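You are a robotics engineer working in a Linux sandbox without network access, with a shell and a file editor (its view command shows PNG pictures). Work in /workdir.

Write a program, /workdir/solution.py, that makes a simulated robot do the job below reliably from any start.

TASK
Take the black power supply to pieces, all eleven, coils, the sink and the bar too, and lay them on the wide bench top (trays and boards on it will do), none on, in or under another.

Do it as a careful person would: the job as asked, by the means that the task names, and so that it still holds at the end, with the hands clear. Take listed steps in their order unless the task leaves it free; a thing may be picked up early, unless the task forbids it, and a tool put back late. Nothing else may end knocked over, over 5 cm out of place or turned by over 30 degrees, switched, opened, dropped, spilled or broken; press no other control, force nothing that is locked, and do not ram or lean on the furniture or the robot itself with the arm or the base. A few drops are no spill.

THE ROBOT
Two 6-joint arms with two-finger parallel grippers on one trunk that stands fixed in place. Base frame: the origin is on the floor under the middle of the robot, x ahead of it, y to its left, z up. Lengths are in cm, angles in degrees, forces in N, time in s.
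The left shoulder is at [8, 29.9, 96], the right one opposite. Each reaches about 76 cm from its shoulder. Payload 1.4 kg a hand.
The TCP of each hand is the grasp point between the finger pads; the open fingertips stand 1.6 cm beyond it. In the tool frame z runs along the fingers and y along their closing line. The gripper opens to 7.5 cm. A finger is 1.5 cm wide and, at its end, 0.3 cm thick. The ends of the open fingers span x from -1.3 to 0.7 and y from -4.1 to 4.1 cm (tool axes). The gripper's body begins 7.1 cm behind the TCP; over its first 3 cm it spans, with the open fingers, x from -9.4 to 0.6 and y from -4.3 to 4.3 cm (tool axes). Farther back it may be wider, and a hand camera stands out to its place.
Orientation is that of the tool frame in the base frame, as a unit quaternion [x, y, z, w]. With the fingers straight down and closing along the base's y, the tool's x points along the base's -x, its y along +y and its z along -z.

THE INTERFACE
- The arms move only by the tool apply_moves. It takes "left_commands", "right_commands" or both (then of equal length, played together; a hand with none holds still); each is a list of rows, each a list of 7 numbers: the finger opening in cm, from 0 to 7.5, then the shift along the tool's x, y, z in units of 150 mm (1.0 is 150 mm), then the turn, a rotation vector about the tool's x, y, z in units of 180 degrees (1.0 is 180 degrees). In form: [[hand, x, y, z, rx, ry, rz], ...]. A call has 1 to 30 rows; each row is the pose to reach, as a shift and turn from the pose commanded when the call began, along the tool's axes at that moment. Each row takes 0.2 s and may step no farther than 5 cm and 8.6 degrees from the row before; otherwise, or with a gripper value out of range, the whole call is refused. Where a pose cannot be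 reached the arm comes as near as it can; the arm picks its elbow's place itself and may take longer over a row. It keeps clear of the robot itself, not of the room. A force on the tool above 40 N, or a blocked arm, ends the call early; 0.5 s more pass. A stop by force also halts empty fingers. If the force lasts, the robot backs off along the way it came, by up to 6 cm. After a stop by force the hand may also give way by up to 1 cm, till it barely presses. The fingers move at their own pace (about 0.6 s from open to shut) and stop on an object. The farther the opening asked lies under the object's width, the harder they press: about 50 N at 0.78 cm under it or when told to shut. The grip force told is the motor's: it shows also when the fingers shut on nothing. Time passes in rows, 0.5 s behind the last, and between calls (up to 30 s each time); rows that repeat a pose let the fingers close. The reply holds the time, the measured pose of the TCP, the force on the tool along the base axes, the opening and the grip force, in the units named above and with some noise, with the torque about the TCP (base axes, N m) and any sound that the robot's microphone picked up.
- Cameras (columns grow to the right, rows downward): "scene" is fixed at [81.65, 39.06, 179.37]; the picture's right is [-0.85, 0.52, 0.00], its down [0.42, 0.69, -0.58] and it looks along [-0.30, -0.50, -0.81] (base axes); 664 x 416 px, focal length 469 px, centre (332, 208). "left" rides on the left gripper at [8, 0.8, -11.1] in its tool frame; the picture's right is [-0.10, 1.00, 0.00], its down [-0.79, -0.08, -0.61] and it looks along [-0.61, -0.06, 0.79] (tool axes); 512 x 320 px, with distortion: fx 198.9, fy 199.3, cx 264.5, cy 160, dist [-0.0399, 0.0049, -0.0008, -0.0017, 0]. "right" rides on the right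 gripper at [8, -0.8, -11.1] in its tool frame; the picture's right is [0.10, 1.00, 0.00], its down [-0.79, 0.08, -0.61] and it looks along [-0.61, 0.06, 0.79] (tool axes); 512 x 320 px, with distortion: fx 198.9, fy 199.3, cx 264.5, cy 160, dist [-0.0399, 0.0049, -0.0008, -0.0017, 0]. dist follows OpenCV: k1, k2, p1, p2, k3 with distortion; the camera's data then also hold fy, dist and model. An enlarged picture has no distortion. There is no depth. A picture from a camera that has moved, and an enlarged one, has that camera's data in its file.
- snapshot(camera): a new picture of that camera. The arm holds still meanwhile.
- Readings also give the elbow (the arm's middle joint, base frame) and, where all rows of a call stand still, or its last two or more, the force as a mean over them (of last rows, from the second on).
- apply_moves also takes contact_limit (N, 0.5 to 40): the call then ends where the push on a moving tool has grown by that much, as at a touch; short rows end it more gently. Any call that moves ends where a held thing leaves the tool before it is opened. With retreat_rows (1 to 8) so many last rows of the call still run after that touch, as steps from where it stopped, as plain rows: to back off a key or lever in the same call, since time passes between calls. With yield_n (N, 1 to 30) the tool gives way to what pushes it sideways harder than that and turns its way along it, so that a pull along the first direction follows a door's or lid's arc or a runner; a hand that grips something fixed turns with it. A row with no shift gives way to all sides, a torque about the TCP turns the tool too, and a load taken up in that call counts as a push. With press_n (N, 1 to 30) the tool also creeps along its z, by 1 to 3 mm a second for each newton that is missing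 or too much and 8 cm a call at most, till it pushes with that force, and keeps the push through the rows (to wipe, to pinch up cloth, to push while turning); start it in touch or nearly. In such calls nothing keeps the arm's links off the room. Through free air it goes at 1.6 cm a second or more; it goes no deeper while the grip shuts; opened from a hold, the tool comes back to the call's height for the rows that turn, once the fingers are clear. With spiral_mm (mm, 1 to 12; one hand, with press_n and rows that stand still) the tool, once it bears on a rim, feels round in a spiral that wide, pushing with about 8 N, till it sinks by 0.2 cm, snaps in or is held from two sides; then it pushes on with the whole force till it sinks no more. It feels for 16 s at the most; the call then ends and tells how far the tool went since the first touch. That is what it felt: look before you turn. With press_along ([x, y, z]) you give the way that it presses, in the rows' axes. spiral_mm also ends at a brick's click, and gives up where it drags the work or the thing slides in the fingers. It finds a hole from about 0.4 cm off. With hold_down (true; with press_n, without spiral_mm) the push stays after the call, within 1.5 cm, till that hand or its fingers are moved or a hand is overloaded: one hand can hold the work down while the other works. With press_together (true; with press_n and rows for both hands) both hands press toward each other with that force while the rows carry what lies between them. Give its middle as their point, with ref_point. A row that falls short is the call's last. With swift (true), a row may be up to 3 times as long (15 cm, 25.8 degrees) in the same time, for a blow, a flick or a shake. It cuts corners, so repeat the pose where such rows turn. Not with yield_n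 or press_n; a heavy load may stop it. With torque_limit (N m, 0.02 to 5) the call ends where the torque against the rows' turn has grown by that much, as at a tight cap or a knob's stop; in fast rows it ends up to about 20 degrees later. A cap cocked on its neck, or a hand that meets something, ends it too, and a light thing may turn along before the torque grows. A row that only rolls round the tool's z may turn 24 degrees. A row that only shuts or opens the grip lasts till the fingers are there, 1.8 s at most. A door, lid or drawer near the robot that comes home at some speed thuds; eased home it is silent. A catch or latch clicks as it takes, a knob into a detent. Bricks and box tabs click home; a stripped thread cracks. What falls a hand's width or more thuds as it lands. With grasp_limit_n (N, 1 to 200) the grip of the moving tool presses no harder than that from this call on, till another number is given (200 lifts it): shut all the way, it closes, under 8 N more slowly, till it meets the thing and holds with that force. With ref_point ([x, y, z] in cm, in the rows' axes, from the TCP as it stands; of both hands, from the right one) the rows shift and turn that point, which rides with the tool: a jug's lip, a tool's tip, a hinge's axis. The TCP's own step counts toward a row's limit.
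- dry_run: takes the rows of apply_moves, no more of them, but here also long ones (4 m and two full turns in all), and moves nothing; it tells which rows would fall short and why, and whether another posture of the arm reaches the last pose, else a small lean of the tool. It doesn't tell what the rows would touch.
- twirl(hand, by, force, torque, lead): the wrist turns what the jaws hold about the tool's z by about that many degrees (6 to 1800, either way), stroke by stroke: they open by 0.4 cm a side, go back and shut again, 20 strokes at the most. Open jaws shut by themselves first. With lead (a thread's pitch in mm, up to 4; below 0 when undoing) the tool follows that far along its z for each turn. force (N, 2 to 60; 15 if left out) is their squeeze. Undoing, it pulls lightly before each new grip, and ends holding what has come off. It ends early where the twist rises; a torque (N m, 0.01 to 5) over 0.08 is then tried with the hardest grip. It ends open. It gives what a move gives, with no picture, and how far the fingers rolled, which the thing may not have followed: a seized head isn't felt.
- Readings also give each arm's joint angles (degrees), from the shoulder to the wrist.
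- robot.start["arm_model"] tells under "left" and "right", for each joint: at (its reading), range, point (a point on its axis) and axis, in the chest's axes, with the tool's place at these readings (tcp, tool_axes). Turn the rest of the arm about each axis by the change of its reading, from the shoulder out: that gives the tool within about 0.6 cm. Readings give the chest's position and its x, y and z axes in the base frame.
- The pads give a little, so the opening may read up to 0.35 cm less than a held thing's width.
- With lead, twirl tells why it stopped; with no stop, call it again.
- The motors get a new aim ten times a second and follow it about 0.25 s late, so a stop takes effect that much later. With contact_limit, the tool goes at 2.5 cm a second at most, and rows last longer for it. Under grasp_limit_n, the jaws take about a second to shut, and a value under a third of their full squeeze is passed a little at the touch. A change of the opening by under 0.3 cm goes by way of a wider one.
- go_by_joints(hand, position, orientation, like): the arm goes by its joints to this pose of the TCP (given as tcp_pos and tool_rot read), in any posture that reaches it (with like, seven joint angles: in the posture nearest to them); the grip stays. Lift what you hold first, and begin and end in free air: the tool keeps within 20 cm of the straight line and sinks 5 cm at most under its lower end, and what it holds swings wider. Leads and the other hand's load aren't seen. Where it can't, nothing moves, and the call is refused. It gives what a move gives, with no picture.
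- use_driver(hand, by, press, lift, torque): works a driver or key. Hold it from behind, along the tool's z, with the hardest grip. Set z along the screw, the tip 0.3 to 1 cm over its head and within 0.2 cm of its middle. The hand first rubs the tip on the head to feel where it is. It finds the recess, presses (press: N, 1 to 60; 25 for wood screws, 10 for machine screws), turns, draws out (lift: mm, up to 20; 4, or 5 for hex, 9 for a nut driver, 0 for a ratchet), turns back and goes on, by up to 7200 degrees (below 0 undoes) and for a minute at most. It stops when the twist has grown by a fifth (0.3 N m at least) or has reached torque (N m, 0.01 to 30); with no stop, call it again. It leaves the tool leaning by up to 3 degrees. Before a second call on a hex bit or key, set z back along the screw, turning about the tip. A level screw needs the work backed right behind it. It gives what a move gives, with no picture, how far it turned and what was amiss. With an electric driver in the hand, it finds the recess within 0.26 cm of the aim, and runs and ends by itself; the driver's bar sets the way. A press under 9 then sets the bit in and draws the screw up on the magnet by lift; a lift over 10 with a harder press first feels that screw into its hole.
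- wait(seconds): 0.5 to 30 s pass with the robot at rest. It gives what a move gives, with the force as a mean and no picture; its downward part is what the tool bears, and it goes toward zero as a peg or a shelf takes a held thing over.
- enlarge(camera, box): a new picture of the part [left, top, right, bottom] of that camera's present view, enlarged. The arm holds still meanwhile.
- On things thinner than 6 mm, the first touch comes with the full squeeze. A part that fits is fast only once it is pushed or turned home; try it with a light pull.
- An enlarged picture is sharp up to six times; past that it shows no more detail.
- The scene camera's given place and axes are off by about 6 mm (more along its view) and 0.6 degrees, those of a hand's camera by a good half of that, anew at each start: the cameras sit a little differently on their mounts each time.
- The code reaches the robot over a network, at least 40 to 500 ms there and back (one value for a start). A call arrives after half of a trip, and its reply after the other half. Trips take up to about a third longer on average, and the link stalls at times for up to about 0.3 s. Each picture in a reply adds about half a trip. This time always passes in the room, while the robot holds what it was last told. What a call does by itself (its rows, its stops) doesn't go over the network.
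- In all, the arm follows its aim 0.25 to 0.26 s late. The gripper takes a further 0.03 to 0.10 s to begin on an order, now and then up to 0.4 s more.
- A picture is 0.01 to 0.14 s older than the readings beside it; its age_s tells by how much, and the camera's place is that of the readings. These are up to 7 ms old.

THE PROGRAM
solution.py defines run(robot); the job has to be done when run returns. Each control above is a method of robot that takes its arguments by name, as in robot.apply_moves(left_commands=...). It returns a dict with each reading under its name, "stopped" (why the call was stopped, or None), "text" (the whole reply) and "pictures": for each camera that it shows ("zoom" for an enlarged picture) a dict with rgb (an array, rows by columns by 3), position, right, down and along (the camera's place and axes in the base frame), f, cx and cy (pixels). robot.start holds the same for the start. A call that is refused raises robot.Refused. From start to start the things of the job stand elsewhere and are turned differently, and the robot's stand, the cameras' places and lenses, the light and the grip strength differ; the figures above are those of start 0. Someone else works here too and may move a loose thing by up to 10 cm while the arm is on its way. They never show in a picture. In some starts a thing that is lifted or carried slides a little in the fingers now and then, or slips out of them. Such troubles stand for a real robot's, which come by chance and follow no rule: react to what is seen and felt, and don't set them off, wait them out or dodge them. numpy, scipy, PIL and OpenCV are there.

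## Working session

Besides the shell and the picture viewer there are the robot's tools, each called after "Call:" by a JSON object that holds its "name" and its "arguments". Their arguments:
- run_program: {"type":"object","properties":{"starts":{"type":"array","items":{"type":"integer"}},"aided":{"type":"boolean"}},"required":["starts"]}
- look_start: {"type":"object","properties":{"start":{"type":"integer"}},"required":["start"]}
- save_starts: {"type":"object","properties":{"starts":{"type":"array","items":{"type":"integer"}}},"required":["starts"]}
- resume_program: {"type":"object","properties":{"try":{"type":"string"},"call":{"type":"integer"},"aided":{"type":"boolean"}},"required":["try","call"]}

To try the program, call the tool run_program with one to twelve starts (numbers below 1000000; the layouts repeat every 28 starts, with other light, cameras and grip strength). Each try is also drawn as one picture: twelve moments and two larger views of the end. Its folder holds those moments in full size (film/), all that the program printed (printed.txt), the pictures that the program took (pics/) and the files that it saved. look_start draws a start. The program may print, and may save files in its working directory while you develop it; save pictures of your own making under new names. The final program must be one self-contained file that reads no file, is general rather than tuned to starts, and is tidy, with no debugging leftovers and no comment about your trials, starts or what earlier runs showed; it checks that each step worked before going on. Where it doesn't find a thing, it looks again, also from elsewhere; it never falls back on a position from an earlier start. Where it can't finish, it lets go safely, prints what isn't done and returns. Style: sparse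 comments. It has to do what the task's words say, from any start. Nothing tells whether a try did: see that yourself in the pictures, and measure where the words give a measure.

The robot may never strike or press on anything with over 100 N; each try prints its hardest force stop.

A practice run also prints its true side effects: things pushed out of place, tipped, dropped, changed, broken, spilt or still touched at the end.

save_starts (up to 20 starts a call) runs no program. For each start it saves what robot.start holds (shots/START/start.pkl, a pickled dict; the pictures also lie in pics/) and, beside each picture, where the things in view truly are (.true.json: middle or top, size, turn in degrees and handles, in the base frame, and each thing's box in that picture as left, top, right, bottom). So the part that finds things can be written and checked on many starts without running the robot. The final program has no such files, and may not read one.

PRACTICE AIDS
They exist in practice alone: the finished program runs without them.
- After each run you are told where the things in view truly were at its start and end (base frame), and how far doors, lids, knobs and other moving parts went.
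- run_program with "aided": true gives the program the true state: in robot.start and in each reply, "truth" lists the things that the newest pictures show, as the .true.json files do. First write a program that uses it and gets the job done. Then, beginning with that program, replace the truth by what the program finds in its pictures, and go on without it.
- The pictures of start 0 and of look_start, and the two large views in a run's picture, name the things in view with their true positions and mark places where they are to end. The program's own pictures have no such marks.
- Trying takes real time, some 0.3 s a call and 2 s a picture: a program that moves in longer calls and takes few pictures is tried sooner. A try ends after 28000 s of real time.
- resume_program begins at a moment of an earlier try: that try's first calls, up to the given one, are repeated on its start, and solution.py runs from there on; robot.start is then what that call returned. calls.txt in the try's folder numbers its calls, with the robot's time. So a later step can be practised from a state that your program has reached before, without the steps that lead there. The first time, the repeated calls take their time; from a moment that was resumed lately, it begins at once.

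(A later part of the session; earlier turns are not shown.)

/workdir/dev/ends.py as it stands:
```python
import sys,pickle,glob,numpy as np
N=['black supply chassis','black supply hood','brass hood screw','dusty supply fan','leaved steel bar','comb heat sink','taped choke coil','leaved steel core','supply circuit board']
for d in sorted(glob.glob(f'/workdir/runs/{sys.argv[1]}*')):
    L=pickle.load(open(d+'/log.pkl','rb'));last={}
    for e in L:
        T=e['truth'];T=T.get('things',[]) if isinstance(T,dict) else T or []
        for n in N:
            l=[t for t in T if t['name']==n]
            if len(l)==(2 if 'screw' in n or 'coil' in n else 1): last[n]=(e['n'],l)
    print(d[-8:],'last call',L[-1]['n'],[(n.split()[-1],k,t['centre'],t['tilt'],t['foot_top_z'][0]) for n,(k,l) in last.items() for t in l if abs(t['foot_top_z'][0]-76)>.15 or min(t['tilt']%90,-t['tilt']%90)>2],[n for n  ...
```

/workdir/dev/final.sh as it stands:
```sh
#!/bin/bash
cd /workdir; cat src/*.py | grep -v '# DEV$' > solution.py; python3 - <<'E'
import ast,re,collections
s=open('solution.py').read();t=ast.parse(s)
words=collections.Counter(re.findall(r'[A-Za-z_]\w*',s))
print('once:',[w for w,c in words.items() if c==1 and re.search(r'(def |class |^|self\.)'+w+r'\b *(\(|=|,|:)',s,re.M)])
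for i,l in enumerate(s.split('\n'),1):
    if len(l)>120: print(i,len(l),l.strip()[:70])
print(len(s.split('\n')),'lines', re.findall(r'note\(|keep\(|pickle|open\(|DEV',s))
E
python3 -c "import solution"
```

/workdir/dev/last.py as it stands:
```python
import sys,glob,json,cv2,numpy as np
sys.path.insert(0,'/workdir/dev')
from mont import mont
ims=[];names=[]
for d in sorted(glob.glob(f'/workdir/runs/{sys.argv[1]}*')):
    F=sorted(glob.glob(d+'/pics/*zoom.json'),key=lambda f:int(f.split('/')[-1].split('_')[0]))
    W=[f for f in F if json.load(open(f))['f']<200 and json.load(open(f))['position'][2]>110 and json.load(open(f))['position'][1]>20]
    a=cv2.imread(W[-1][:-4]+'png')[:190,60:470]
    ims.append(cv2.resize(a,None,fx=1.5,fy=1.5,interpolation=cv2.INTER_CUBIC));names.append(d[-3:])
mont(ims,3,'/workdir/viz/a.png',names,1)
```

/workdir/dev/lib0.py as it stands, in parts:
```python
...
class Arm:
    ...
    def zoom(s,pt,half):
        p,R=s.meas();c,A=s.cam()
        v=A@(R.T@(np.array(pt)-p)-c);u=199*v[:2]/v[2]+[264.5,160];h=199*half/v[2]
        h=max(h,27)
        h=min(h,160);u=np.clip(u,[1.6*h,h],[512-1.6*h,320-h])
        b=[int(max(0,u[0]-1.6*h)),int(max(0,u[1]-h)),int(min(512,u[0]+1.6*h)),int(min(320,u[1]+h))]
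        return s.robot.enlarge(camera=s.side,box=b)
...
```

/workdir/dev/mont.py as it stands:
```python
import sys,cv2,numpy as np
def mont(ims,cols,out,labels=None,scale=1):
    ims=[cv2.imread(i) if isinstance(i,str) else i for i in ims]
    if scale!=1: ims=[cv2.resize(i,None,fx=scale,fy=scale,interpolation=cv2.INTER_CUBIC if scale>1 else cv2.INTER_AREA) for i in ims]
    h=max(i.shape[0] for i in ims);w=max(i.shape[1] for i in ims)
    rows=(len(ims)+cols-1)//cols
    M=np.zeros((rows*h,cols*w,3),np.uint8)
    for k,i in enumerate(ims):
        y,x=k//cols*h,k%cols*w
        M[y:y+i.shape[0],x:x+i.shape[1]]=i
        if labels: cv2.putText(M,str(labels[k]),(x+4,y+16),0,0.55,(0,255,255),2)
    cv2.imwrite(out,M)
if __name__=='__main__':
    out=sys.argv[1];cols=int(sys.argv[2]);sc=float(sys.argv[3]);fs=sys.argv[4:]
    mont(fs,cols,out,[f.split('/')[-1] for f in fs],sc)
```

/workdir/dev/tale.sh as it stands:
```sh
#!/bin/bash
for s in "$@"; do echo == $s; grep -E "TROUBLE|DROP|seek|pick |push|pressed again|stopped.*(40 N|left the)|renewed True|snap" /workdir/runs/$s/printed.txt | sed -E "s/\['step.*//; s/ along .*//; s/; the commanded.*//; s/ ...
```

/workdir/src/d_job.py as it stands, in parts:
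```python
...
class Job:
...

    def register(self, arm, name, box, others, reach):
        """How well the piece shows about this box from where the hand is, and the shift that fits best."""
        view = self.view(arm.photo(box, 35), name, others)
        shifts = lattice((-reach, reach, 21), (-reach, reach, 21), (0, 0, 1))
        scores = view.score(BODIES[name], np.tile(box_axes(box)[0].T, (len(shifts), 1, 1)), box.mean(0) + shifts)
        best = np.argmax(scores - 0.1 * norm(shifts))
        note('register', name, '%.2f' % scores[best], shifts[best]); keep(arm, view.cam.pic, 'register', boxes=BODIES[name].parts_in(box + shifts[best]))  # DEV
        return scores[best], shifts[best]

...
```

```bash
cd /workdir; for s in 421 422 423 424 425 426 427 428 429 430; do echo == $s; grep -E "MOVE|steered|TROUBLE|Error|DROP|seek|pick |push|register|down |=====.*(review|recover)" runs/055_start$s/printed.txt | sed -E "s/\['step.*//; s/ along .*//; s/^\[([0-9]+) [0-9]+\]/\1/; s/seek ([a-z ]+) (left|right) \[[^]]*\]/seek \1/; s/(down \[[^]]*\]).*/\1/; s/=====//; s/(review|recover) \[[^]]*\]/\1/; s/register/reg/" | cut -c1-110 | tr -s ' ' | awk '/MOVE|DROP|review/{p=1} p' | tr '\n' '|'; echo; done
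```

```text
== 421
285 MOVE ('bar', 'second coil', True) [36.27 47.26 76.7 ] record at [34.5 53. 76.7]|285 steered 0.24858411538733094|287 down [-0.11 0.15 1.26]|290 down [ 0.08 0.07 -0.02]|294 reg second coil 1.26 [0.3 0.45 0. ]|296 reg coils 1.20 [-0.3 0.3 0. ]|317 down [ 0.1 -0.01 -0.17]|321 reg core 0.80 [-0.15 -0.3 0. ]|360 down [ 0.02 -0. 0.02]|364 reg board 2.37 [ 0.15 -0.15 0. ]|364 review wall 1187|370 reg board 2.41 [0. 0. 0.]|373 reg core 0.77 [ 0. -0.15 0. ]|376 reg coils 1.23 [-0.15 0. 0. ]|379 reg second coil 1.21 [ 0.3 -0.15 0. ]|382 reg sink 0.90 [-0.15 -0.15 0. ]|385 reg bar -1.50 [0. 0. 0.]|385 recover ['bar'] wall 1236|392 seek bar 4 1.97 [36.36 47.23 76.97] [-0.16 -0.18 0.97]|393 review wall 1262|399 reg fan 1.63 [ 0. -0.15 0. ]|402 reg hood 1.26 [-0.45 0. 0. ]|405 reg near screw 0.90 [-0.3 -1.05 0. ]|408 reg far screw 0.94 [-0.15 -1.5 0. ]|
== 422
399 MOVE ('bar', 'second coil', False) [49.15 57.37 76.7 ] record at [53.5 53. 76.7]|399 steered 0.8494629588465089|401 down [ 0.03 -0.04 1.09]|405 reg second coil 0.31 [-1.5 1.5 0. ]|407 reg coils 1.25 [-0.3 0. 0. ]|407 recover ['second coil'] wall 1348|417 seek second coil 4 1.69 [45.82 60.38 77.1 ] [ 1. -0. -0.01]|417 pick second coil left 1.0 pad [-0. -0. 0.4]|419 reg second coil 1.58 [-0.4 0. 0. ]|431 down [-0.03 0.03 0.97]|435 reg second coil 1.39 [0.9 0.15 0. ]|471 down [ 0.15 0.2 -0.01]|475 reg core 0.71 [-0.15 0. 0. ]|480 TROUBLE time|
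== 423
355 MOVE ('bar', 'core', True) [47.4 44.17 76.7 ] record at [43. 40. 76.7]|355 steered 0.3004186133582503|357 down [ 0.2 -0.03 0.87]|360 down [ 0.04 -0.08 -0.17]|364 reg core 1.23 [ 0. -0.15 0. ]|402 down [-0.02 -0.12 -0.03]|406 reg board 2.42 [0. 0.15 0. ]|406 review wall 1241|412 reg board 2.34 [-0.15 0.15 0. ]|415 reg core 1.33 [ 0. -0.15 0. ]|418 reg coils 1.36 [ 0. -0.15 0. ]|421 reg second coil 1.20 [-0.15 0. 0. ]|424 reg sink 0.83 [ 0.15 -0.3 0. ]|427 reg bar -1.43 [0.15 0. 0. ]|427 recover ['bar'] wall 1293|434 seek bar 4 2.15 [47.43 43.92 76.82] [-0.03 -0.2 -0.98]|435 review wall 1317|441 reg fan 1.70 [0. 0. 0.]|444 reg hood 1.16 [-0.3 -0.15 0. ]|447 reg near screw 1.10 [ 0.3 -0.6 0. ]|450 reg far screw 0.89 [ 0.3 -0.6 0. ]|
== 424
174 MOVE ('near screw', None, True) [36.86 48.07 77.1 ] record at [32. 44.5 77.1]|176 down [-0.12 -0.02 0.03]|180 reg hood 1.21 [0. 0. 0.]|213 down [-0. 0.05 0.27]|217 reg fan 1.31 [-0.15 -0.45 0. ]|237 down [ 0.22 0.09 -0.04]|241 reg bar 2.08 [-0.45 -0.15 0. ]|260 down [0.01 0.17 0.08]|264 reg sink 0.78 [-0.3 -0.15 0. ]|281 down [0.06 0. 0.04]|297 down [0.01 0.04 0.08]|301 reg second coil 0.96 [-0.45 -0.15 0. ]|303 reg coils 0.91 [-0.45 0.15 0. ]|322 down [-0.15 -0.02 0.06]|326 reg core 0.93 [-0.3 -0.15 0. ]|367 down [-0.28 -0. 0.12]|371 reg board 2.39 [-0.15 -0.3 0. ]|371 review wall 1352|377 reg board 2.37 [ 0. -0.15 0. ]|380 reg core 0.92 [-0.15 0. 0. ]|383 reg coils 0.84 [-0.3 0.15 0. ]|386 reg second coil 0.93 [-0.3 0.15 0. ]|389 reg sink 0.84 [-0.3 -0.3 0. ]|392 reg bar 2.11 [-0.3 -0.3 0. ]|395 reg fan 1.26 [0. 0. 0.]|398 reg hood 1.13 [ 0. -0.15 0. ]|401 reg near screw -0.94 [0. 0. 0.]|401 recover ['near screw'] wall 1427|408 seek near screw 4 0.51 [36.1 47.23 79.62] [-0.06 0.01 -1. ]|414 seek near screw 13 1.00 [37.33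 48.88 76.86] [0.01 0.01 1. ]|420 seek near screw 4 0.82 [36.98 48.45 76.85] [-0.03 0.01 1. ]|421 review wall 1490|427 TROUBLE time|
== 425
265 MOVE ('sink', None, True) [39.28 43.21 78.4 ] record at [35. 39. 78.4]|267 down [ 0.13 0.01 -0.03]|287 down [0.06 0.01 0.08]|291 reg second coil 1.09 [-0.15 -0.15 0. ]|293 reg coils 1.12 [ 0. -0.15 0. ]|314 down [ 0.17 0.04 -0.05]|318 reg core 0.85 [-0.3 0. 0. ]|358 down [-0.08 -0.03 0.09]|362 reg board 2.51 [ 0. -0.3 0. ]|362 review wall 1148|368 reg board 2.55 [0.15 0. 0. ]|371 reg core 0.86 [-0.15 0. 0. ]|374 reg coils 1.06 [0. 0. 0.]|377 reg second coil 0.94 [-0.15 0. 0. ]|380 reg sink 0.07 [1.2 1.5 0. ]|380 recover ['sink'] wall 1190|387 seek sink 4 1.19 [39.3 43.37 76.96] [-1. 0.03 -0.02]|387 pick sink left -3.3 pad [-0.15 -0.89 -0.02]|389 reg sink 1.37 [-0.2 0.3 0. ]|397 TROUBLE the grip missed |403 recover ['sink'] wall 1243|410 seek sink 4 0.80 [38.89 42.95 76.48] [-1. 0.01 0.01]|411 review wall 1270|417 reg bar 2.21 [-0.3 0. 0. ]|420 reg fan 1.60 [ 0.6 -0.15 0. ]|423 reg hood 1.27 [0. 0.15 0. ]|426 reg near screw 0.73 [-0.45 0.15 0. ]|429 reg far screw 1.03 [-0.3 -0.15 0. ]|
== 426
314 MOVE ('second coil', None, True) [44.24 40.06 77.85] record at [46.5 34.5 77.85]|316 down [-0.24 0. 3.35]|319 down [ 0.11 0.11 -0.14]|323 reg core 1.04 [0.15 0.3 0. ]|362 down [ 0.09 -0.03 0.12]|366 reg board 2.36 [ 0. -0.15 0. ]|366 review wall 1216|372 reg board 2.46 [ 0.15 -0.15 0. ]|375 reg core 1.03 [0.15 0.45 0. ]|378 reg coils 0.96 [-0.15 0.15 0. ]|381 reg second coil -1.01 [0. 0. 0.]|381 recover ['second coil'] wall 1252|388 seek second coil 4 1.26 [44.67 40.22 78.01] [ 0. -0.01 1. ]|389 review wall 1281|395 reg sink 1.51 [-0.15 0.3 0. ]|398 reg bar 1.67 [ 0. -0.15 0. ]|401 reg fan 1.62 [-0.3 0.15 0. ]|404 reg hood 1.28 [0.3 0.15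 0. ]|407 reg near screw 1.15 [-0.45 0.75 0. ]|410 reg far screw 1.13 [-0.3 0.3 0. ]|
== 427
402 MOVE ('bar', 'board', True) [44.21 52.13 76.7 ] record at [47. 57.5 76.7]|402 steered 13.505514868118537|404 down [ 0.18 -0.08 0.11]|408 reg board 2.33 [0. 0.15 0. ]|408 review wall 1345|414 reg board 2.33 [0. 0. 0.]|417 reg core 0.82 [0. 0. 0.]|420 reg coils 0.87 [-0.15 0. 0. ]|423 reg second coil 0.79 [0. 0. 0.]|426 reg sink 0.84 [ 0. -0.15 0. ]|429 reg bar -1.58 [0. 0. 0.]|429 recover ['bar'] wall 1393|436 seek bar 4 1.94 [44.24 52.13 76.87] [0.01 0.17 0.99]|437 review wall 1415|443 reg fan 1.76 [0. 0.15 0. ]|446 reg hood 1.39 [-0.15 -0.3 0. ]|449 reg near screw 0.68 [-0.15 -0.3 0. ]|452 reg far screw 1.05 [ 0.3 -0.75 0. ]|
== 428
411 review wall 1473|417 reg board 2.70 [0. 0.3 0. ]|420 reg core 0.67 [-0.15 0.15 0. ]|423 reg coils 1.26 [ 0. -0.15 0. ]|425 TROUBLE time|
== 429
285 DROP coils [45.11 7.7 89.35]|288 TROUBLE it slipped |295 recover ['coils', 'second coil'] wall 1052|305 seek coils 13 1.78 [45.31 6.51 77.99] [-0. -1. -0.02]|314 seek coils 4 1.68 [45.35 8.69 78.48] [0.07 0.03 1. ]|323 seek second coil 13 0.92 [45.2 6.27 78.11] [ 0.02 -1. 0.01]|332 seek second coil 4 1.09 [45.33 6.23 77.89] [ 0.02 -1. 0. ]|332 pick coils left 0.8 pad [-0.01 0.03 0.35]|346 down [0.27 0.22 0.31]|350 reg coils 1.36 [0.15 0. 0. ]|351 recover ['second coil'] wall 1300|361 seek second coil 13 2.00 [45.27 6.47 78.07] [ 0.01 -0.02 1. ]|370 seek second coil 4 2.06 [45.4 6.36 78.05] [-0.01 0.04 1. ]|370 pick second coil left 1.5 pad [0. 0. 0.]|383 down [ 0.24 0.08 -0.19]|387 reg second coil 1.35 [-0.15 -0.45 0. ]|424 TROUBLE time|
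== 430
203 MOVE ('far screw', 'fan', True) [47.29 54.36 77.1 ] record at [53. 52.5 77.1]|203 steered 0.45301055631568476|205 down [0.76 0.41 1.36]|208 down [-0.1 0.05 0.12]|212 reg fan 1.71 [0. 0.15 0. ]|231 down [ 0.34 0.18 -0.02]|235 reg bar 2.22 [-0.15 -0.15 0. ]|255 down [-0. -0.02 -0.03]|259 reg sink 0.95 [ 0. -0.15 0. ]|277 down [ 0.11 0.1 -0.03]|291 down [ 0.08 0.03 -0.04]|295 reg second coil 1.31 [-0.15 0. 0. ]|297 reg coils 1.16 [-0.6 0. 0. ]|318 down [-0.12 0.02 -0.19]|322 reg core 0.97 [0.15 0. 0. ]|361 down [-0. -0.01 0.05]|365 reg board 2.41 [0. 0.15 0. ]|365 review wall 1159|371 reg board 2.43 [ 0. -0.15 0. ]|374 reg core 1.03 [ 0.15 -0.15 0. ]|377 reg coils 1.16 [-0.3 0. 0. ]|380 reg second coil 1.17 [0. 0. 0.]|383 reg sink 0.94 [ 0. -0.15 0. ]|386 reg bar 1.90 [ 0.15 -0.15 0. ]|389 reg fan 1.69 [0. 0. 0.]|392 reg hood 1.44 [-0.15 -0.15 0. ]|395 reg near screw 1.04 [ 0.15 -0.3 0. ]|398 reg far screw -0.71 [-1.2 -1.5 0. ]|398 recover ['far screw'] wall 1237|405 seek far screw 4 1.00 [48.8 54.5 76.92] [-0.03 0.02 1. ]|
```

```bash
cd /workdir; python3 dev/ends.py 055; grep -h "down \[" runs/053_*/printed.txt runs/054_*/printed.txt | sed -E 's/.*down \[ *([^]]*)\].*/\1/' | awk '{print $3}' | sort -n | tail -12 | tr '\n' ' '; echo; sed -n '/ 7[0-9][0-9]\] /p' runs/055_start425/printed.txt | head -5; grep -A14 "380 .*register sink" runs/055_start425/printed.txt | cut -c1-230
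```

```text
start421 last call 408 [] []
start422 last call 475 [('coil', 475, [49.6, 56.9, 78.4], 90, 77.2), ('board', 458, [44.5, 1.8, 78.7], 0, 76.8)] []
start423 last call 450 [] []
start424 last call 424 [] []
start425 last call 429 [] []
start426 last call 410 [] []
start427 last call 452 [] []
start428 last call 423 [] []
start429 last call 412 [('core', 412, [43.6, 0.1, 78.8], 0, 76.2), ('board', 412, [49.9, 3.3, 78.7], 0, 76.8)] []
start430 last call 405 [] []
0.46 0.48 0.49 0.52 0.54 0.55 0.58 0.61 0.75 0.76 1.25 1.36 
[410 705] seek sink left [39.3  43.37 76.96] 4 0.80 [38.89 42.95 76.48] [-1.    0.01  0.01]
[411 712] ===== review [ 41.02   3.46 -97.78]  wall 1270
[414 716] sight l score 0.60 share 0.74 surprise 5.4 [-0.16  0.13  0.04]
[417 722] register bar 2.21 [-0.3  0.   0. ]
[420 726] register fan 1.60 [ 0.6  -0.15  0.  ]
[380 660] register sink 0.07 [1.2 1.5 0. ]
[380 660] ===== recover [ 41.02   3.46 -97.78] ['sink'] wall 1190
[387 671] seek sink left [35.  39.  78.4] 4 1.19 [39.3  43.37 76.96] [-1.    0.03 -0.02]
[387 671] pick sink left -3.3 pad [-0.15 -0.89 -0.02] along [ 0.03  0.02 -1.  ] close [-0.99  0.16 -0.03] up [-0.03  0.    1.  ] 5.2 6.6
[389 677] register sink 1.37 [-0.2  0.3  0. ]
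[397 688] TROUBLE the grip missed ['step:2047', 'recover:2027', 'pick_up:1968'] w 1.13 0.02
sink: the grip missed
[403 696] ===== recover [ 41.02   3.46 -97.78] ['sink'] wall 1243
[410 705] seek sink left [39.3  43.37 76.96] 4 0.80 [38.89 42.95 76.48] [-1.    0.01  0.01]
[411 712] ===== review [ 41.02   3.46 -97.78]  wall 1270
[414 716] sight l score 0.60 share 0.74 surprise 5.4 [-0.16  0.13  0.04]
[417 722] register bar 2.21 [-0.3  0.   0. ]
[420 726] register fan 1.60 [ 0.6  -0.15  0.  ]
[423 731] register hood 1.27 [0.   0.15 0.  ]
[426 736] register near screw 0.73 [-0.45  0.15  0.  ]
```

```bash
cd /workdir && grep -B1 -E "down \[[^]]* (1\.25|1\.36|0\.75|0\.76) *\]" runs/053_*/printed.txt runs/054_*/printed.txt | cut -c1-150; dev/final.sh; cp solution.py dev/final_056.py; mkdir -p dev/src_056; cp src/*.py dev/src_056/
```

```text
runs/053_start400/printed.txt-[198 332] lay hood [ 51.   -52.    86.15] turn [ -0.   0. -70.]
runs/053_start400/printed.txt:[200 341] down [ 0.24 -0.33  1.36] [-2.9  0.7  2.3] 3.12
--
runs/053_start407/printed.txt-[190 303] lay hood [ 50.   -57.    86.15] turn [ 0.  0. 10.]
runs/053_start407/printed.txt:[192 311] down [ 0.29 -0.25  0.75] [ 1.1 -0.5  2.4] 3.16
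--
runs/054_start411/printed.txt-[206 323] lay fan [50.   51.   82.95] turn [ -0.   0. 150.]
runs/054_start411/printed.txt:[208 332] down [0.06 0.05 0.76] [ 1.8 -0.2  5. ] 2.37
--
runs/054_start415/printed.txt-[286 467] lay second coil [47.   40.   79.12] turn [ -0.  -0. -80.]
runs/054_start415/printed.txt:[288 474] down [0.33 0.19 1.25] [-2.4 -0.3  5.8] 3.51
once: []
2081 lines []
```

Call:
{"name": "run_program", "arguments": {"starts": [440,441,442,443,444,445,446,447,448,449,450,451]}}

```text
start 440: the program ran to its end; ended at 680 s after 427 calls; force stops 0; side effects: none; picture: runs/056_start440/film.png
truly, at the start (base frame, cm): wide bench top top [60.0, -12.0, 76.0], turned -90.0 degrees; black supply chassis middle [50.1, 8.0, 80.1], turned -88.0 degrees; dusty supply fan middle [44.5, 10.8, 80.2], turned -88.0 degrees; black supply hood middle [50.1, 8.0, 81.4], turned -88.0 degrees; brass hood screw middle [56.1, 13.2, 84.9], turned -88.0 degrees
truly, at the end (base frame, cm): wide bench top top [60.0, -12.0, 76.0], turned -90.0 degrees; black supply chassis middle [47.9, 6.6, 80.1], turned -94.0 degrees; supply circuit board middle [46.4, 23.3, 77.9], turned -95.0 degrees; comb heat sink middle [58.8, 41.1, 78.4], turned -96.0 degrees; dusty supply fan middle [49.9, 44.1, 80.0], turned -17.0 degrees; leaved steel core middle [58.7, 28.4, 78.5], turned -56.0 degrees; taped choke coil middle [50.3, 34.4, 77.8], turned -25.0 degrees; leaved steel bar middle [56.7, 35.3, 76.6], turned -56.0 degrees; black supply hood middle [52.4, -52.5, 81.1], turned -177.0 degrees; brass hood screw middle [59.0, 47.3, 77.1], turned -66.0 degrees
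truly, parts that move: scrap scale tare button slides from 0 (shut) to 2 (open) mm: -0 at the start, -0 to -0 on the way, -0 at the end; supply rocker switch turns from -11 (shut) to 11 (open) degrees: -11 at the start, -11 to -11 on the way, -11 at the end; supply fan wheel turns from 0 (shut) to 360 (open) degrees: 0 at the start, 0 to 0 on the way, 0 at the end
Done.

start 441: the program ran to its end; ended at 718 s after 419 calls; force stops 0; side effects: none; picture: runs/056_start441/film.png
truly, at the start (base frame, cm): wide bench top top [60.0, -7.0, 76.0], turned -90.0 degrees; black supply chassis middle [56.0, 15.0, 80.1], turned -103.0 degrees; dusty supply fan middle [51.3, 19.2, 80.2], turned -103.0 degrees; black supply hood middle [56.0, 15.0, 81.4], turned -103.0 degrees; brass hood screw middle [63.1, 18.5, 84.9], turned -103.0 degrees; dust brush middle [70.0, 28.0, 76.8], turned -86.0 degrees
truly, at the end (base frame, cm): wide bench top top [60.0, -7.0, 76.0], turned -90.0 degrees; black supply chassis middle [48.5, 15.5, 80.1], turned -96.0 degrees; supply circuit board middle [49.2, 31.7, 77.9], turned -46.0 degrees; comb heat sink middle [56.3, 48.4, 78.4], turned -78.0 degrees; dusty supply fan middle [47.5, 51.4, 80.0], turned -28.0 degrees; leaved steel core middle [48.1, 43.6, 78.5], turned -108.0 degrees; taped choke coil middle [57.3, 37.6, 77.8], turned -88.0 degrees; leaved steel bar middle [53.5, 42.6, 76.6], turned -68.0 degrees; black supply hood middle [51.4, -52.4, 81.1], turned -180.0 degrees; brass hood screw middle [57.5, 52.9, 77.1], turned -18.0 degrees; brass hood screw middle [52.4, 54.0, 77.1], turned 121.0 degrees
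truly, parts that move: supply rocker switch turns from -11 (shut) to 11 (open) degrees: -11 at the start, -11 to -11 on the way, -11 at the end; scrap scale tare button slides from 0 (shut) to 2 (open) mm: -0 at the start, -0 to -0 on the way, -0 at the end; supply fan wheel turns from 0 (shut) to 360 (open) degrees: 0 at the start, 0 to 0 on the way, 0 at the end
Done.

start 442: the program ran to its end; ended at 706 s after 428 calls; force stops 0; side effects: none; picture: runs/056_start442/film.png
truly, at the start (base frame, cm): wide bench top top [65.0, -12.0, 76.0], turned -90.0 degrees; black supply chassis middle [52.6, 10.7, 80.1], turned -100.0 degrees; dusty supply fan middle [47.7, 14.6, 80.2], turned -100.0 degrees; black supply hood middle [52.6, 10.7, 81.4], turned -100.0 degrees; brass hood screw middle [59.6, 14.5, 84.9], turned -100.0 degrees; brass hood screw middle [45.6, 6.9, 84.9], turned -100.0 degrees
truly, at the end (base frame, cm): wide bench top top [65.0, -12.0, 76.0], turned -90.0 degrees; black supply chassis middle [51.5, 11.8, 80.1], turned -95.0 degrees; supply circuit board middle [50.3, 27.5, 77.9], turned -96.0 degrees; dusty supply fan middle [59.2, 43.7, 80.0], turned -27.0 degrees; leaved steel core middle [59.2, 35.2, 78.5], turned -58.0 degrees; taped choke coil middle [64.9, 36.6, 77.8], turned -65.0 degrees; taped choke coil middle [55.4, 40.6, 77.8], turned -73.0 degrees; black supply hood middle [57.3, -44.5, 81.1], turned 111.0 degrees; brass hood screw middle [60.5, 48.8, 77.1], turned 43.0 degrees; brass hood screw middle [53.4, 49.1, 77.1], turned 162.0 degrees
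truly, parts that move: supply rocker switch turns from -11 (shut) to 11 (open) degrees: -11 at the start, -11 to -11 on the way, -11 at the end; scrap scale tare button slides from 0 (shut) to 2 (open) mm: -0 at the start, -0 to -0 on the way, -0 at the end; supply fan wheel turns from 0 (shut) to 360 (open) degrees: 0 at the start, 0 to 0 on the way, 0 at the end
Done.

start 443: the program ran to its end; ended at 666 s after 399 calls; force stops 0; side effects: none; picture: runs/056_start443/film.png
truly, at the start (base frame, cm): wide bench top top [50.0, -7.0, 76.0], turned -90.0 degrees; black supply chassis middle [39.4, 6.5, 80.1], turned -53.0 degrees; dusty supply fan middle [33.2, 5.6, 80.2], turned -53.0 degrees; black supply hood middle [39.4, 6.5, 81.4], turned -53.0 degrees; brass hood screw middle [41.3, 14.2, 84.9], turned -53.0 degrees; brass hood screw middle [37.4, -1.2, 84.9], turned -53.0 degrees; thumb screw middle [64.2, 10.0, 84.9], turned -90.0 degrees; dust brush middle [60.0, 28.0, 76.8], turned -86.0 degrees; sponge middle [69.0, 17.0, 77.6]; supply hood middle [70.0, 5.0, 80.4], turned -90.0 degrees
truly, at the end (base frame, cm): wide bench top top [50.0, -7.0, 76.0], turned -90.0 degrees; black supply chassis middle [41.8, 2.7, 80.1], turned -97.0 degrees; supply circuit board middle [39.9, 19.6, 77.9], turned -38.0 degrees; comb heat sink middle [47.3, 43.3, 78.4], turned -109.0 degrees; dusty supply fan middle [49.3, 50.2, 80.0], turned -49.0 degrees; leaved steel bar middle [40.3, 45.7, 76.6], turned -19.0 degrees; black supply hood middle [41.4, -50.6, 81.1], turned -178.0 degrees; brass hood screw middle [43.0, 50.3, 77.1], turned 21.0 degrees; brass hood screw middle [37.8, 51.6, 77.1], turned -169.0 degrees; copper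 coil middle [60.2, -31.0, 77.8], turned -125.0 degrees; scrap scale tare button middle [60.4, 46.0, 77.9], slid to -0.0 (shut 0.0, open 0.2); choke core middle [61.5, -39.2, 77.8], turned -70.0 degrees; choke core middle [60.6, -29.7, 77.8], turned -125.0 degrees; copper coil middle [61.5, -37.9, 77.8], turned -70.0 degrees; dust brush middle [60.0, 28.0, 76.8], turned -86.0 degrees; copper coil middle [62.3, -40.2, 77.8], turned -70.0 degrees
truly, parts that move: scrap scale tare button slides from 0 (shut) to 2 (open) mm: -0 at the start, -0 to -0 on the way, -0 at the end; supply rocker switch turns from -11 (shut) to 11 (open) degrees: -11 at the start, -11 to -11 on the way, -11 at the end
Done.

start 444: the program ran to its end; ended at 720 s after 408 calls; force stops 0; side effects: none; picture: runs/056_start444/film.png
truly, at the start (base frame, cm): wide bench top top [55.0, -17.0, 76.0], turned -90.0 degrees; black supply chassis middle [47.7, -1.2, 80.1], turned -110.0 degrees; dusty supply fan middle [43.6, 3.6, 80.2], turned -110.0 degrees; black supply hood middle [47.7, -1.2, 81.4], turned -110.0 degrees; brass hood screw middle [55.3, 1.4, 84.9], turned -110.0 degrees; brass hood screw middle [40.2, -3.7, 84.9], turned -110.0 degrees; scrap scale tare button middle [65.4, 36.0, 77.9], slid to -0.0 (shut 0.0, open 0.2); thumb screw middle [69.2, 0.0, 84.9], turned -90.0 degrees
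truly, at the end (base frame, cm): wide bench top top [55.0, -17.0, 76.0], turned -90.0 degrees; black supply chassis middle [43.7, 0.7, 80.1], turned -97.0 degrees; supply circuit board middle [44.9, 18.0, 77.9], turned -58.0 degrees; comb heat sink middle [57.0, 36.5, 78.4], turned -109.0 degrees; dusty supply fan middle [47.1, 39.4, 80.0], turned -37.0 degrees; leaved steel core middle [57.1, 24.8, 78.5], turned -58.0 degrees; taped choke coil middle [47.7, 29.9, 77.8], turned -28.0 degrees; leaved steel bar middle [54.0, 31.6, 76.6], turned -49.0 degrees; black supply hood middle [46.4, -56.0, 81.1], turned -178.0 degrees; brass hood screw middle [56.8, 42.0, 77.1], turned -18.0 degrees; brass hood screw middle [52.0, 42.1, 77.1], turned 171.0 degrees; copper coil middle [65.2, -41.0, 77.8], turned -125.0 degrees; choke core middle [65.5, -39.7, 77.8], turned -125.0 degrees; scrap scale tare button middle [65.4, 36.0, 77.9], slid to -0.0 (shut 0.0, open 0.2); copper coil middle [66.6, -38.9, 77.8], turned -125.0 degrees
truly, parts that move: scrap scale tare button slides from 0 (shut) to 2 (open) mm: -0 at the start, -0 to -0 on the way, -0 at the end; supply rocker switch turns from -11 (shut) to 11 (open) degrees: -11 at the start, -11 to -11 on the way, -11 at the end; supply fan wheel turns from 0 (shut) to 360 (open) degrees: 0 at the start, 0 to 0 on the way, 0 at the end
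Done.

start 445: the program ran to its end; ended at 830 s after 428 calls; force stops 0; side effects: none; picture: runs/056_start445/film.png
truly, at the start (base frame, cm): wide bench top top [60.0, -17.0, 76.0], turned -90.0 degrees; black supply chassis middle [54.0, 8.0, 80.1], turned -100.0 degrees; dusty supply fan middle [49.1, 11.9, 80.2], turned -100.0 degrees; black supply hood middle [54.0, 8.0, 81.4], turned -100.0 degrees; brass hood screw middle [61.0, 11.8, 84.9], turned -100.0 degrees; brass hood screw middle [47.0, 4.1, 84.9], turned -100.0 degrees
truly, at the end (base frame, cm): wide bench top top [60.0, -17.0, 76.0], turned -90.0 degrees; black supply chassis middle [46.8, 3.6, 80.1], turned -97.0 degrees; supply circuit board middle [49.1, 18.3, 77.9], turned 172.0 degrees; comb heat sink middle [61.3, 29.2, 78.4], turned -89.0 degrees; dusty supply fan middle [47.6, 40.2, 80.0], turned -59.0 degrees; leaved steel core middle [56.3, 25.2, 78.5], turned -49.0 degrees; taped choke coil middle [51.9, 31.4, 77.8], turned -59.0 degrees; leaved steel bar middle [56.6, 36.6, 76.6], turned -8.0 degrees; black supply hood middle [50.3, -49.3, 81.1], turned -88.0 degrees; brass hood screw middle [58.1, 42.7, 77.1], turned 30.0 degrees; brass hood screw middle [52.9, 42.5, 77.1], turned 162.0 degrees
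truly, parts that move: scrap scale tare button slides from 0 (shut) to 2 (open) mm: -0 at the start, -0 to -0 on the way, -0 at the end; supply rocker switch turns from -11 (shut) to 11 (open) degrees: -11 at the start, -11 to -11 on the way, -11 at the end; supply fan wheel turns from 0 (shut) to 360 (open) degrees: 0 at the start, 0 to 0 on the way, 0 at the end
Done.

start 446: the program ran to its end; ended at 696 s after 403 calls; force stops 0; side effects: none; picture: runs/056_start446/film.png
truly, at the start (base frame, cm): wide bench top top [45.0, -7.0, 76.0], turned -90.0 degrees; black supply chassis middle [37.7, 15.7, 80.1], turned -88.0 degrees; dusty supply fan middle [32.1, 18.5, 80.2], turned -88.0 degrees; black supply hood middle [37.7, 15.7, 81.4], turned -88.0 degrees; brass hood screw middle [43.7, 21.0, 84.9], turned -88.0 degrees; brass hood screw middle [31.7, 10.5, 84.9], turned -88.0 degrees; thumb screw middle [59.2, 10.0, 84.9], turned -90.0 degrees; dust brush middle [55.0, 28.0, 76.8], turned -86.0 degrees; supply hood middle [65.0, 5.0, 80.4], turned -90.0 degrees; pliers middle [60.4, -17.8, 76.8], turned -15.0 degrees; dead supply board middle [64.5, 5.0, 79.2], turned -90.0 degrees; sponge middle [64.5, 18.0, 77.6]; choke core middle [55.6, -29.7, 77.8], turned -125.0 degrees
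truly, at the end (base frame, cm): wide bench top top [45.0, -7.0, 76.0], turned -90.0 degrees; black supply chassis middle [42.9, 3.9, 80.1], turned -96.0 degrees; supply circuit board middle [30.5, 19.9, 77.9], turned -87.0 degrees; comb heat sink middle [42.7, 46.3, 78.4], turned -98.0 degrees; taped choke coil middle [35.9, 43.8, 77.8], turned -38.0 degrees; leaved steel bar middle [29.3, 48.9, 76.6], turned -18.0 degrees; black supply hood middle [35.6, -49.5, 81.1], turned -178.0 degrees; brass hood screw middle [33.4, 52.7, 77.1], turned 93.0 degrees; brass hood screw middle [38.4, 52.2, 77.1], turned -176.0 degrees; scrap scale tare button middle [55.4, 46.0, 77.9], slid to -0.0 (shut 0.0, open 0.2); copper coil middle [55.2, -31.0, 77.8], turned -125.0 degrees; choke core middle [56.5, -39.2, 77.8], turned -70.0 degrees; copper coil middle [56.5, -37.9, 77.8], turned -70.0 degrees; choke core middle [55.6, -29.7, 77.8], turned -125.0 degrees; dust brush middle [55.0, 28.0, 76.8], turned -86.0 degrees; copper coil middle [57.3, -40.2, 77.8], turned -70.0 degrees
truly, parts that move: scrap scale tare button slides from 0 (shut) to 2 (open) mm: -0 at the start, -0 to -0 on the way, -0 at the end; supply rocker switch turns from -11 (shut) to 11 (open) degrees: -11 at the start, -11 to -11 on the way, -11 at the end; supply fan wheel turns from 0 (shut) to 360 (open) degrees: 0 at the start, 0 to 0 on the way, 0 at the end
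Done.

start 447: the program ran to its end; ended at 659 s after 392 calls; force stops 0; side effects: none; picture: runs/056_start447/film.png
truly, at the start (base frame, cm): wide bench top top [50.0, -2.0, 76.0], turned -90.0 degrees; black supply chassis middle [37.9, 10.2, 80.1], turned -91.0 degrees; supply circuit board middle [39.9, 10.1, 78.7], turned -91.0 degrees; dusty supply fan middle [32.5, 13.2, 80.2], turned -91.0 degrees; black supply hood middle [37.9, 10.2, 81.4], turned -91.0 degrees; brass hood screw middle [44.2, 15.1, 84.9], turned -91.0 degrees; brass hood screw middle [31.6, 5.3, 84.9], turned -91.0 degrees; dust brush middle [60.0, 33.0, 76.8], turned -86.0 degrees; choke core middle [60.6, -24.7, 77.8], turned -125.0 degrees; supply hood middle [70.0, 10.0, 80.4], turned -90.0 degrees; copper coil middle [60.2, -26.0, 77.8], turned -125.0 degrees; pliers middle [65.4, -12.8, 76.8], turned -15.0 degrees; copper coil middle [61.6, -23.9, 77.8], turned -125.0 degrees
truly, at the end (base frame, cm): wide bench top top [50.0, -2.0, 76.0], turned -90.0 degrees; black supply chassis middle [41.6, 2.8, 80.1], turned -99.0 degrees; supply circuit board middle [35.2, 20.9, 77.9], turned -90.0 degrees; comb heat sink middle [32.9, 55.8, 78.4], turned -1.0 degrees; dusty supply fan middle [43.2, 50.3, 80.0], turned -21.0 degrees; taped choke coil middle [33.5, 48.5, 77.8], turned -31.0 degrees; black supply hood middle [40.8, -51.5, 81.1], turned 179.0 degrees; brass hood screw middle [37.0, 55.4, 77.1], turned 90.0 degrees; brass hood screw middle [43.0, 56.2, 77.1], turned -172.0 degrees; dust brush middle [60.0, 33.0, 76.8], turned -86.0 degrees; choke core middle [61.5, -34.2, 77.8], turned -70.0 degrees; copper coil middle [61.5, -32.9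, 77.8], turned -70.0 degrees; copper coil middle [60.2, -26.0, 77.8], turned -125.0 degrees; copper coil middle [62.3, -35.2, 77.8], turned -70.0 degrees; scrap scale tare button middle [60.4, 51.0, 77.9], slid to -0.0 (shut 0.0, open 0.2); choke core middle [60.6, -24.7, 77.8], turned -125.0 degrees
truly, parts that move: scrap scale tare button slides from 0 (shut) to 2 (open) mm: -0 at the start, -0 to -0 on the way, -0 at the end; supply fan wheel turns from 0 (shut) to 360 (open) degrees: 0 at the start, 0 to 0 on the way, 0 at the end
Done.

start 448: the program ran to its end; ended at 764 s after 448 calls; force stops 0; side effects: none; picture: runs/056_start448/film.png
truly, at the start (base frame, cm): wide bench top top [55.0, -7.0, 76.0], turned -90.0 degrees; black supply chassis middle [49.2, 18.3, 80.1], turned -46.0 degrees; dusty supply fan middle [43.1, 16.6, 80.2], turned -46.0 degrees; black supply hood middle [49.2, 18.3, 81.4], turned -46.0 degrees; brass hood screw middle [50.1, 26.2, 84.9], turned -46.0 degrees; dust brush middle [65.0, 28.0, 76.8], turned -86.0 degrees; thumb screw middle [69.2, 10.0, 84.9], turned -90.0 degrees
truly, at the end (base frame, cm): wide bench top top [55.0, -7.0, 76.0], turned -90.0 degrees; black supply chassis middle [42.6, 0.7, 80.1], turned -96.0 degrees; supply circuit board middle [44.2, 14.9, 77.9], turned 172.0 degrees; comb heat sink middle [46.8, 24.7, 78.4], turned -61.0 degrees; dusty supply fan middle [52.6, 47.6, 80.0], turned -39.0 degrees; taped choke coil middle [49.2, 42.6, 77.8], turned -38.0 degrees; taped choke coil middle [52.6, 38.6, 77.8], turned -38.0 degrees; leaved steel bar middle [42.8, 46.1, 76.6], turned -8.0 degrees; black supply hood middle [46.7, -53.2, 81.1], turned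 -179.0 degrees; brass hood screw middle [45.5, 51.0, 77.1], turned 83.0 degrees; copper coil middle [65.2, -31.0, 77.8], turned -125.0 degrees; choke core middle [65.6, -29.7, 77.8], turned -125.0 degrees; choke core middle [66.5, -39.2, 77.8], turned -70.0 degrees; copper coil middle [66.5, -37.9, 77.8], turned -70.0 degrees; copper coil middle [67.3, -40.2, 77.8], turned -70.0 degrees; copper coil middle [66.6, -28.9, 77.8], turned -125.0 degrees
truly, parts that move: scrap scale tare button slides from 0 (shut) to 2 (open) mm: -0 at the start, -0 to -0 on the way, -0 at the end; supply rocker switch turns from -11 (shut) to 11 (open) degrees: -11 at the start, -11 to -11 on the way, -11 at the end; supply fan wheel turns from 0 (shut) to 360 (open) degrees: 0 at the start, 0 to 0 on the way, 0 at the end
sink: it slipped
Done.

start 449: the program ran to its end; ended at 764 s after 458 calls; force stops 0; side effects: none; picture: runs/056_start449/film.png
truly, at the start (base frame, cm): wide bench top top [45.0, -7.0, 76.0], turned -90.0 degrees; black supply chassis middle [43.9, 5.4, 80.1], turned -91.0 degrees; dusty supply fan middle [38.5, 8.5, 80.2], turned -91.0 degrees; black supply hood middle [43.9, 5.4, 81.4], turned -91.0 degrees; brass hood screw middle [50.2, 10.2, 84.9], turned -91.0 degrees; brass hood screw middle [37.6, 0.6, 84.9], turned -91.0 degrees; thumb screw middle [59.2, 10.0, 84.9], turned -90.0 degrees; dust brush middle [55.0, 28.0, 76.8], turned -86.0 degrees; supply hood middle [65.0, 5.0, 80.4], turned -90.0 degrees; sponge middle [64.0, 17.0, 77.6]; dead supply board middle [64.5, 5.0, 79.2], turned -90.0 degrees; dead power supply middle [64.5, 5.0, 80.1], turned -90.0 degrees; pliers middle [60.4, -17.8, 76.8], turned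 -15.0 degrees; choke core middle [55.6, -29.7, 77.8], turned -125.0 degrees; copper coil middle [55.2, -31.0, 77.8], turned -125.0 degrees; copper coil middle [56.6, -28.9, 77.8], turned -125.0 degrees
truly, at the end (base frame, cm): wide bench top top [45.0, -7.0, 76.0], turned -90.0 degrees; black supply chassis middle [40.0, 2.8, 80.1], turned -96.0 degrees; supply circuit board middle [41.8, 28.4, 77.9], turned -38.0 degrees; comb heat sink middle [35.9, 46.1, 78.4], turned -48.0 degrees; dusty supply fan middle [46.8, 46.0, 80.0], turned -28.0 degrees; leaved steel core middle [47.1, 34.3, 78.5], turned -38.0 degrees; taped choke coil middle [43.5, 40.9, 77.8], turned -27.0 degrees; leaved steel bar middle [34.0, 51.7, 76.6], turned -78.0 degrees; black supply hood middle [40.6, -55.6, 81.1], turned -90.0 degrees; brass hood screw middle [39.2, 49.9, 77.1], turned 5.0 degrees; brass hood screw middle [45.2, 51.2, 77.1], turned 173.0 degrees; copper coil middle [55.2, -31.0, 77.8], turned -125.0 degrees; choke core middle [56.5, -39.2, 77.8], turned -70.0 degrees; copper coil middle [56.5, -37.9, 77.8], turned -70.0 degrees; choke core middle [55.6, -29.7, 77.8], turned -125.0 degrees; copper coil middle [57.3, -40.2, 77.8], turned -70.0 degrees
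truly, parts that move: scrap scale tare button slides from 0 (shut) to 2 (open) mm: -0 at the start, -0 to -0 on the way, -0 at the end; supply rocker switch turns from -11 (shut) to 11 (open) degrees: -11 at the start, -11 to -11 on the way, -11 at the end; supply fan wheel turns from 0 (shut) to 360 (open) degrees: 0 at the start, 0 to 0 on the way, 0 at the end
hood: it slipped
Done.

start 450: the program ran to its end; ended at 689 s after 390 calls; force stops 0; side effects: none; picture: runs/056_start450/film.png
truly, at the start (base frame, cm): wide bench top top [50.0, -2.0, 76.0], turned -90.0 degrees; black supply chassis middle [45.1, 5.7, 80.1], turned -43.0 degrees; dusty supply fan middle [39.2, 3.7, 80.2], turned -43.0 degrees; black supply hood middle [45.1, 5.7, 81.4], turned -43.0 degrees; brass hood screw middle [45.7, 13.7, 84.9], turned -43.0 degrees; brass hood screw middle [44.6, -2.2, 84.9], turned -43.0 degrees; dust brush middle [60.0, 33.0, 76.8], turned -86.0 degrees; choke core middle [60.6, -24.7, 77.8], turned -125.0 degrees; supply hood middle [70.0, 10.0, 80.4], turned -90.0 degrees; copper coil middle [60.2, -26.0, 77.8], turned -125.0 degrees; copper coil middle [61.6, -23.9, 77.8], turned -125.0 degrees; pliers middle [65.4, -12.8, 76.8], turned -15.0 degrees
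truly, at the end (base frame, cm): wide bench top top [50.0, -2.0, 76.0], turned -90.0 degrees; black supply chassis middle [42.1, 3.0, 80.1], turned -97.0 degrees; supply circuit board middle [40.7, 20.0, 77.9], turned -47.0 degrees; comb heat sink middle [43.8, 48.1, 78.4], turned -17.0 degrees; dusty supply fan middle [51.8, 47.8, 80.0], turned -37.0 degrees; leaved steel core middle [37.7, 43.8, 78.5], turned -17.0 degrees; taped choke coil middle [39.0, 57.5, 77.8], turned -17.0 degrees; taped choke coil middle [50.5, 41.1, 77.8], turned -37.0 degrees; black supply hood middle [41.2, -54.9, 81.1], turned -177.0 degrees; brass hood screw middle [48.6, 54.7, 77.1], turned -8.0 degrees; brass hood screw middle [43.5, 55.0, 77.1], turned -168.0 degrees; choke core middle [61.5, -34.2, 77.8], turned -70.0 degrees; dust brush middle [60.0, 33.0, 76.8], turned -86.0 degrees; copper coil middle [61.5, -32.9, 77.8], turned -70.0 degrees; copper coil middle [60.2, -26.0, 77.8], turned -125.0 degrees; copper coil middle [62.3, -35.2, 77.8], turned -70.0 degrees
truly, parts that move: scrap scale tare button slides from 0 (shut) to 2 (open) mm: -0 at the start, -0 to -0 on the way, -0 at the end; supply fan wheel turns from 0 (shut) to 360 (open) degrees: 0 at the start, 0 to 0 on the way, 0 at the end; supply rocker switch turns from -11 (shut) to 11 (open) degrees: -11 at the start, -11 to -11 on the way, -11 at the end
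Done.

start 451: the program ran to its end; ended at 846 s after 400 calls; force stops 0; side effects: none; picture: runs/056_start451/film.png
truly, at the start (base frame, cm): black supply chassis middle [44.4, -4.1, 80.1], turned -34.0 degrees; supply circuit board middle [45.6, -2.4, 78.7], turned -34.0 degrees; dusty supply fan middle [38.9, -7.0, 80.2], turned -34.0 degrees; black supply hood middle [44.4, -4.1, 81.4], turned -34.0 degrees; brass hood screw middle [43.7, 3.9, 84.9], turned -34.0 degrees; brass hood screw middle [45.1, -12.0, 84.9], turned -34.0 degrees
truly, at the end (base frame, cm): wide bench top top [50.0, -7.0, 76.0], turned -90.0 degrees; black supply chassis middle [40.7, 13.3, 80.1], turned -98.0 degrees; supply circuit board middle [41.2, 27.5, 77.9], turned 171.0 degrees; comb heat sink middle [42.3, 49.6, 78.4], turned -89.0 degrees; dusty supply fan middle [51.2, 48.4, 80.0], turned -40.0 degrees; leaved steel core middle [53.2, 39.5, 78.5], turned -89.0 degrees; taped choke coil middle [48.1, 43.5, 77.8], turned -39.0 degrees; taped choke coil middle [42.1, 44.5, 77.8], turned -49.0 degrees; black supply hood middle [41.6, -50.6, 81.1], turned -180.0 degrees; brass hood screw middle [45.7, 53.1, 77.1], turned 151.0 degrees; brass hood screw middle [40.5, 53.5, 77.1], turned 171.0 degrees; copper coil middle [60.2, -31.0, 77.8], turned -125.0 degrees; choke core middle [61.5, -39.2, 77.8], turned -70.0 degrees; copper coil middle [61.5, -37.9, 77.8], turned -70.0 degrees; choke core middle [60.6, -29.7, 77.8], turned -125.0 degrees; scrap scale tare button middle [60.4, 46.0, 77.9], slid to -0.0 (shut 0.0, open 0.2)
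truly, parts that move: scrap scale tare button slides from 0 (shut) to 2 (open) mm: -0 at the start, -0 to -0 on the way, -0 at the end; supply rocker switch turns from -11 (shut) to 11 (open) degrees: -11 at the start, -11 to -11 on the way, -11 at the end; supply fan wheel turns from 0 (shut) to 360 (open) degrees: 0 at the start, 0 to 0 on the way, 0 at the end
Done.
```

```bash
cd /workdir; cat runs/056_*/printed.txt | sort | uniq -c; cat > dev/review.py <<'E'
import sys,glob,json,cv2,numpy as np
rows=[]
for d in sorted(glob.glob(f'/workdir/runs/{sys.argv[1]}*')):
    F=sorted(glob.glob(d+'/pics/*zoom.png'),key=lambda f:int(f.split('/')[-1].split('_')[0]))[-11:]
    r=np.hstack([cv2.resize(cv2.imread(f),(176,124),interpolation=cv2.INTER_AREA) for f in F])
    cv2.putText(r,d[-3:],(2,16),0,.6,(0,0,255),2);rows.append(r)
    print(d[-3:],[f.split('/')[-1].split('_')[0] for f in F])
cv2.imwrite('/workdir/viz/r1.png',np.vstack(rows[:6]));cv2.imwrite('/workdir/viz/r2.png',np.vstack(rows[6:]))
E
python3 dev/review.py 056; python3 dev/last.py 056
```

```text
     12 Done.
      1 hood: it slipped
      1 sink: it slipped
440 ['444', '447', '451', '454', '457', '460', '463', '466', '469', '473', '476']
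441 ['437', '441', '444', '447', '450', '453', '456', '459', '462', '466', '469']
442 ['447', '450', '453', '456', '460', '463', '466', '469', '472', '475', '478']
443 ['417', '420', '423', '426', '430', '433', '436', '439', '442', '445', '448']
444 ['427', '430', '433', '436', '439', '442', '445', '449', '452', '455', '458']
445 ['448', '451', '454', '457', '460', '463', '466', '470', '473', '476', '479']
446 ['419', '422', '425', '429', '432', '435', '438', '441', '444', '447', '450']
447 ['407', '410', '413', '417', '420', '423', '426', '429', '432', '435', '438']
448 ['466', '469', '472', '476', '479', '482', '485', '488', '491', '494', '497']
449 ['479', '482', '485', '488', '491', '494', '497', '501', '504', '507', '510']
450 ['406', '409', '412', '415', '418', '422', '425', '428', '431', '434', '437']
451 ['421', '424', '427', '430', '433', '437', '440', '443', '446', '449', '452']
```

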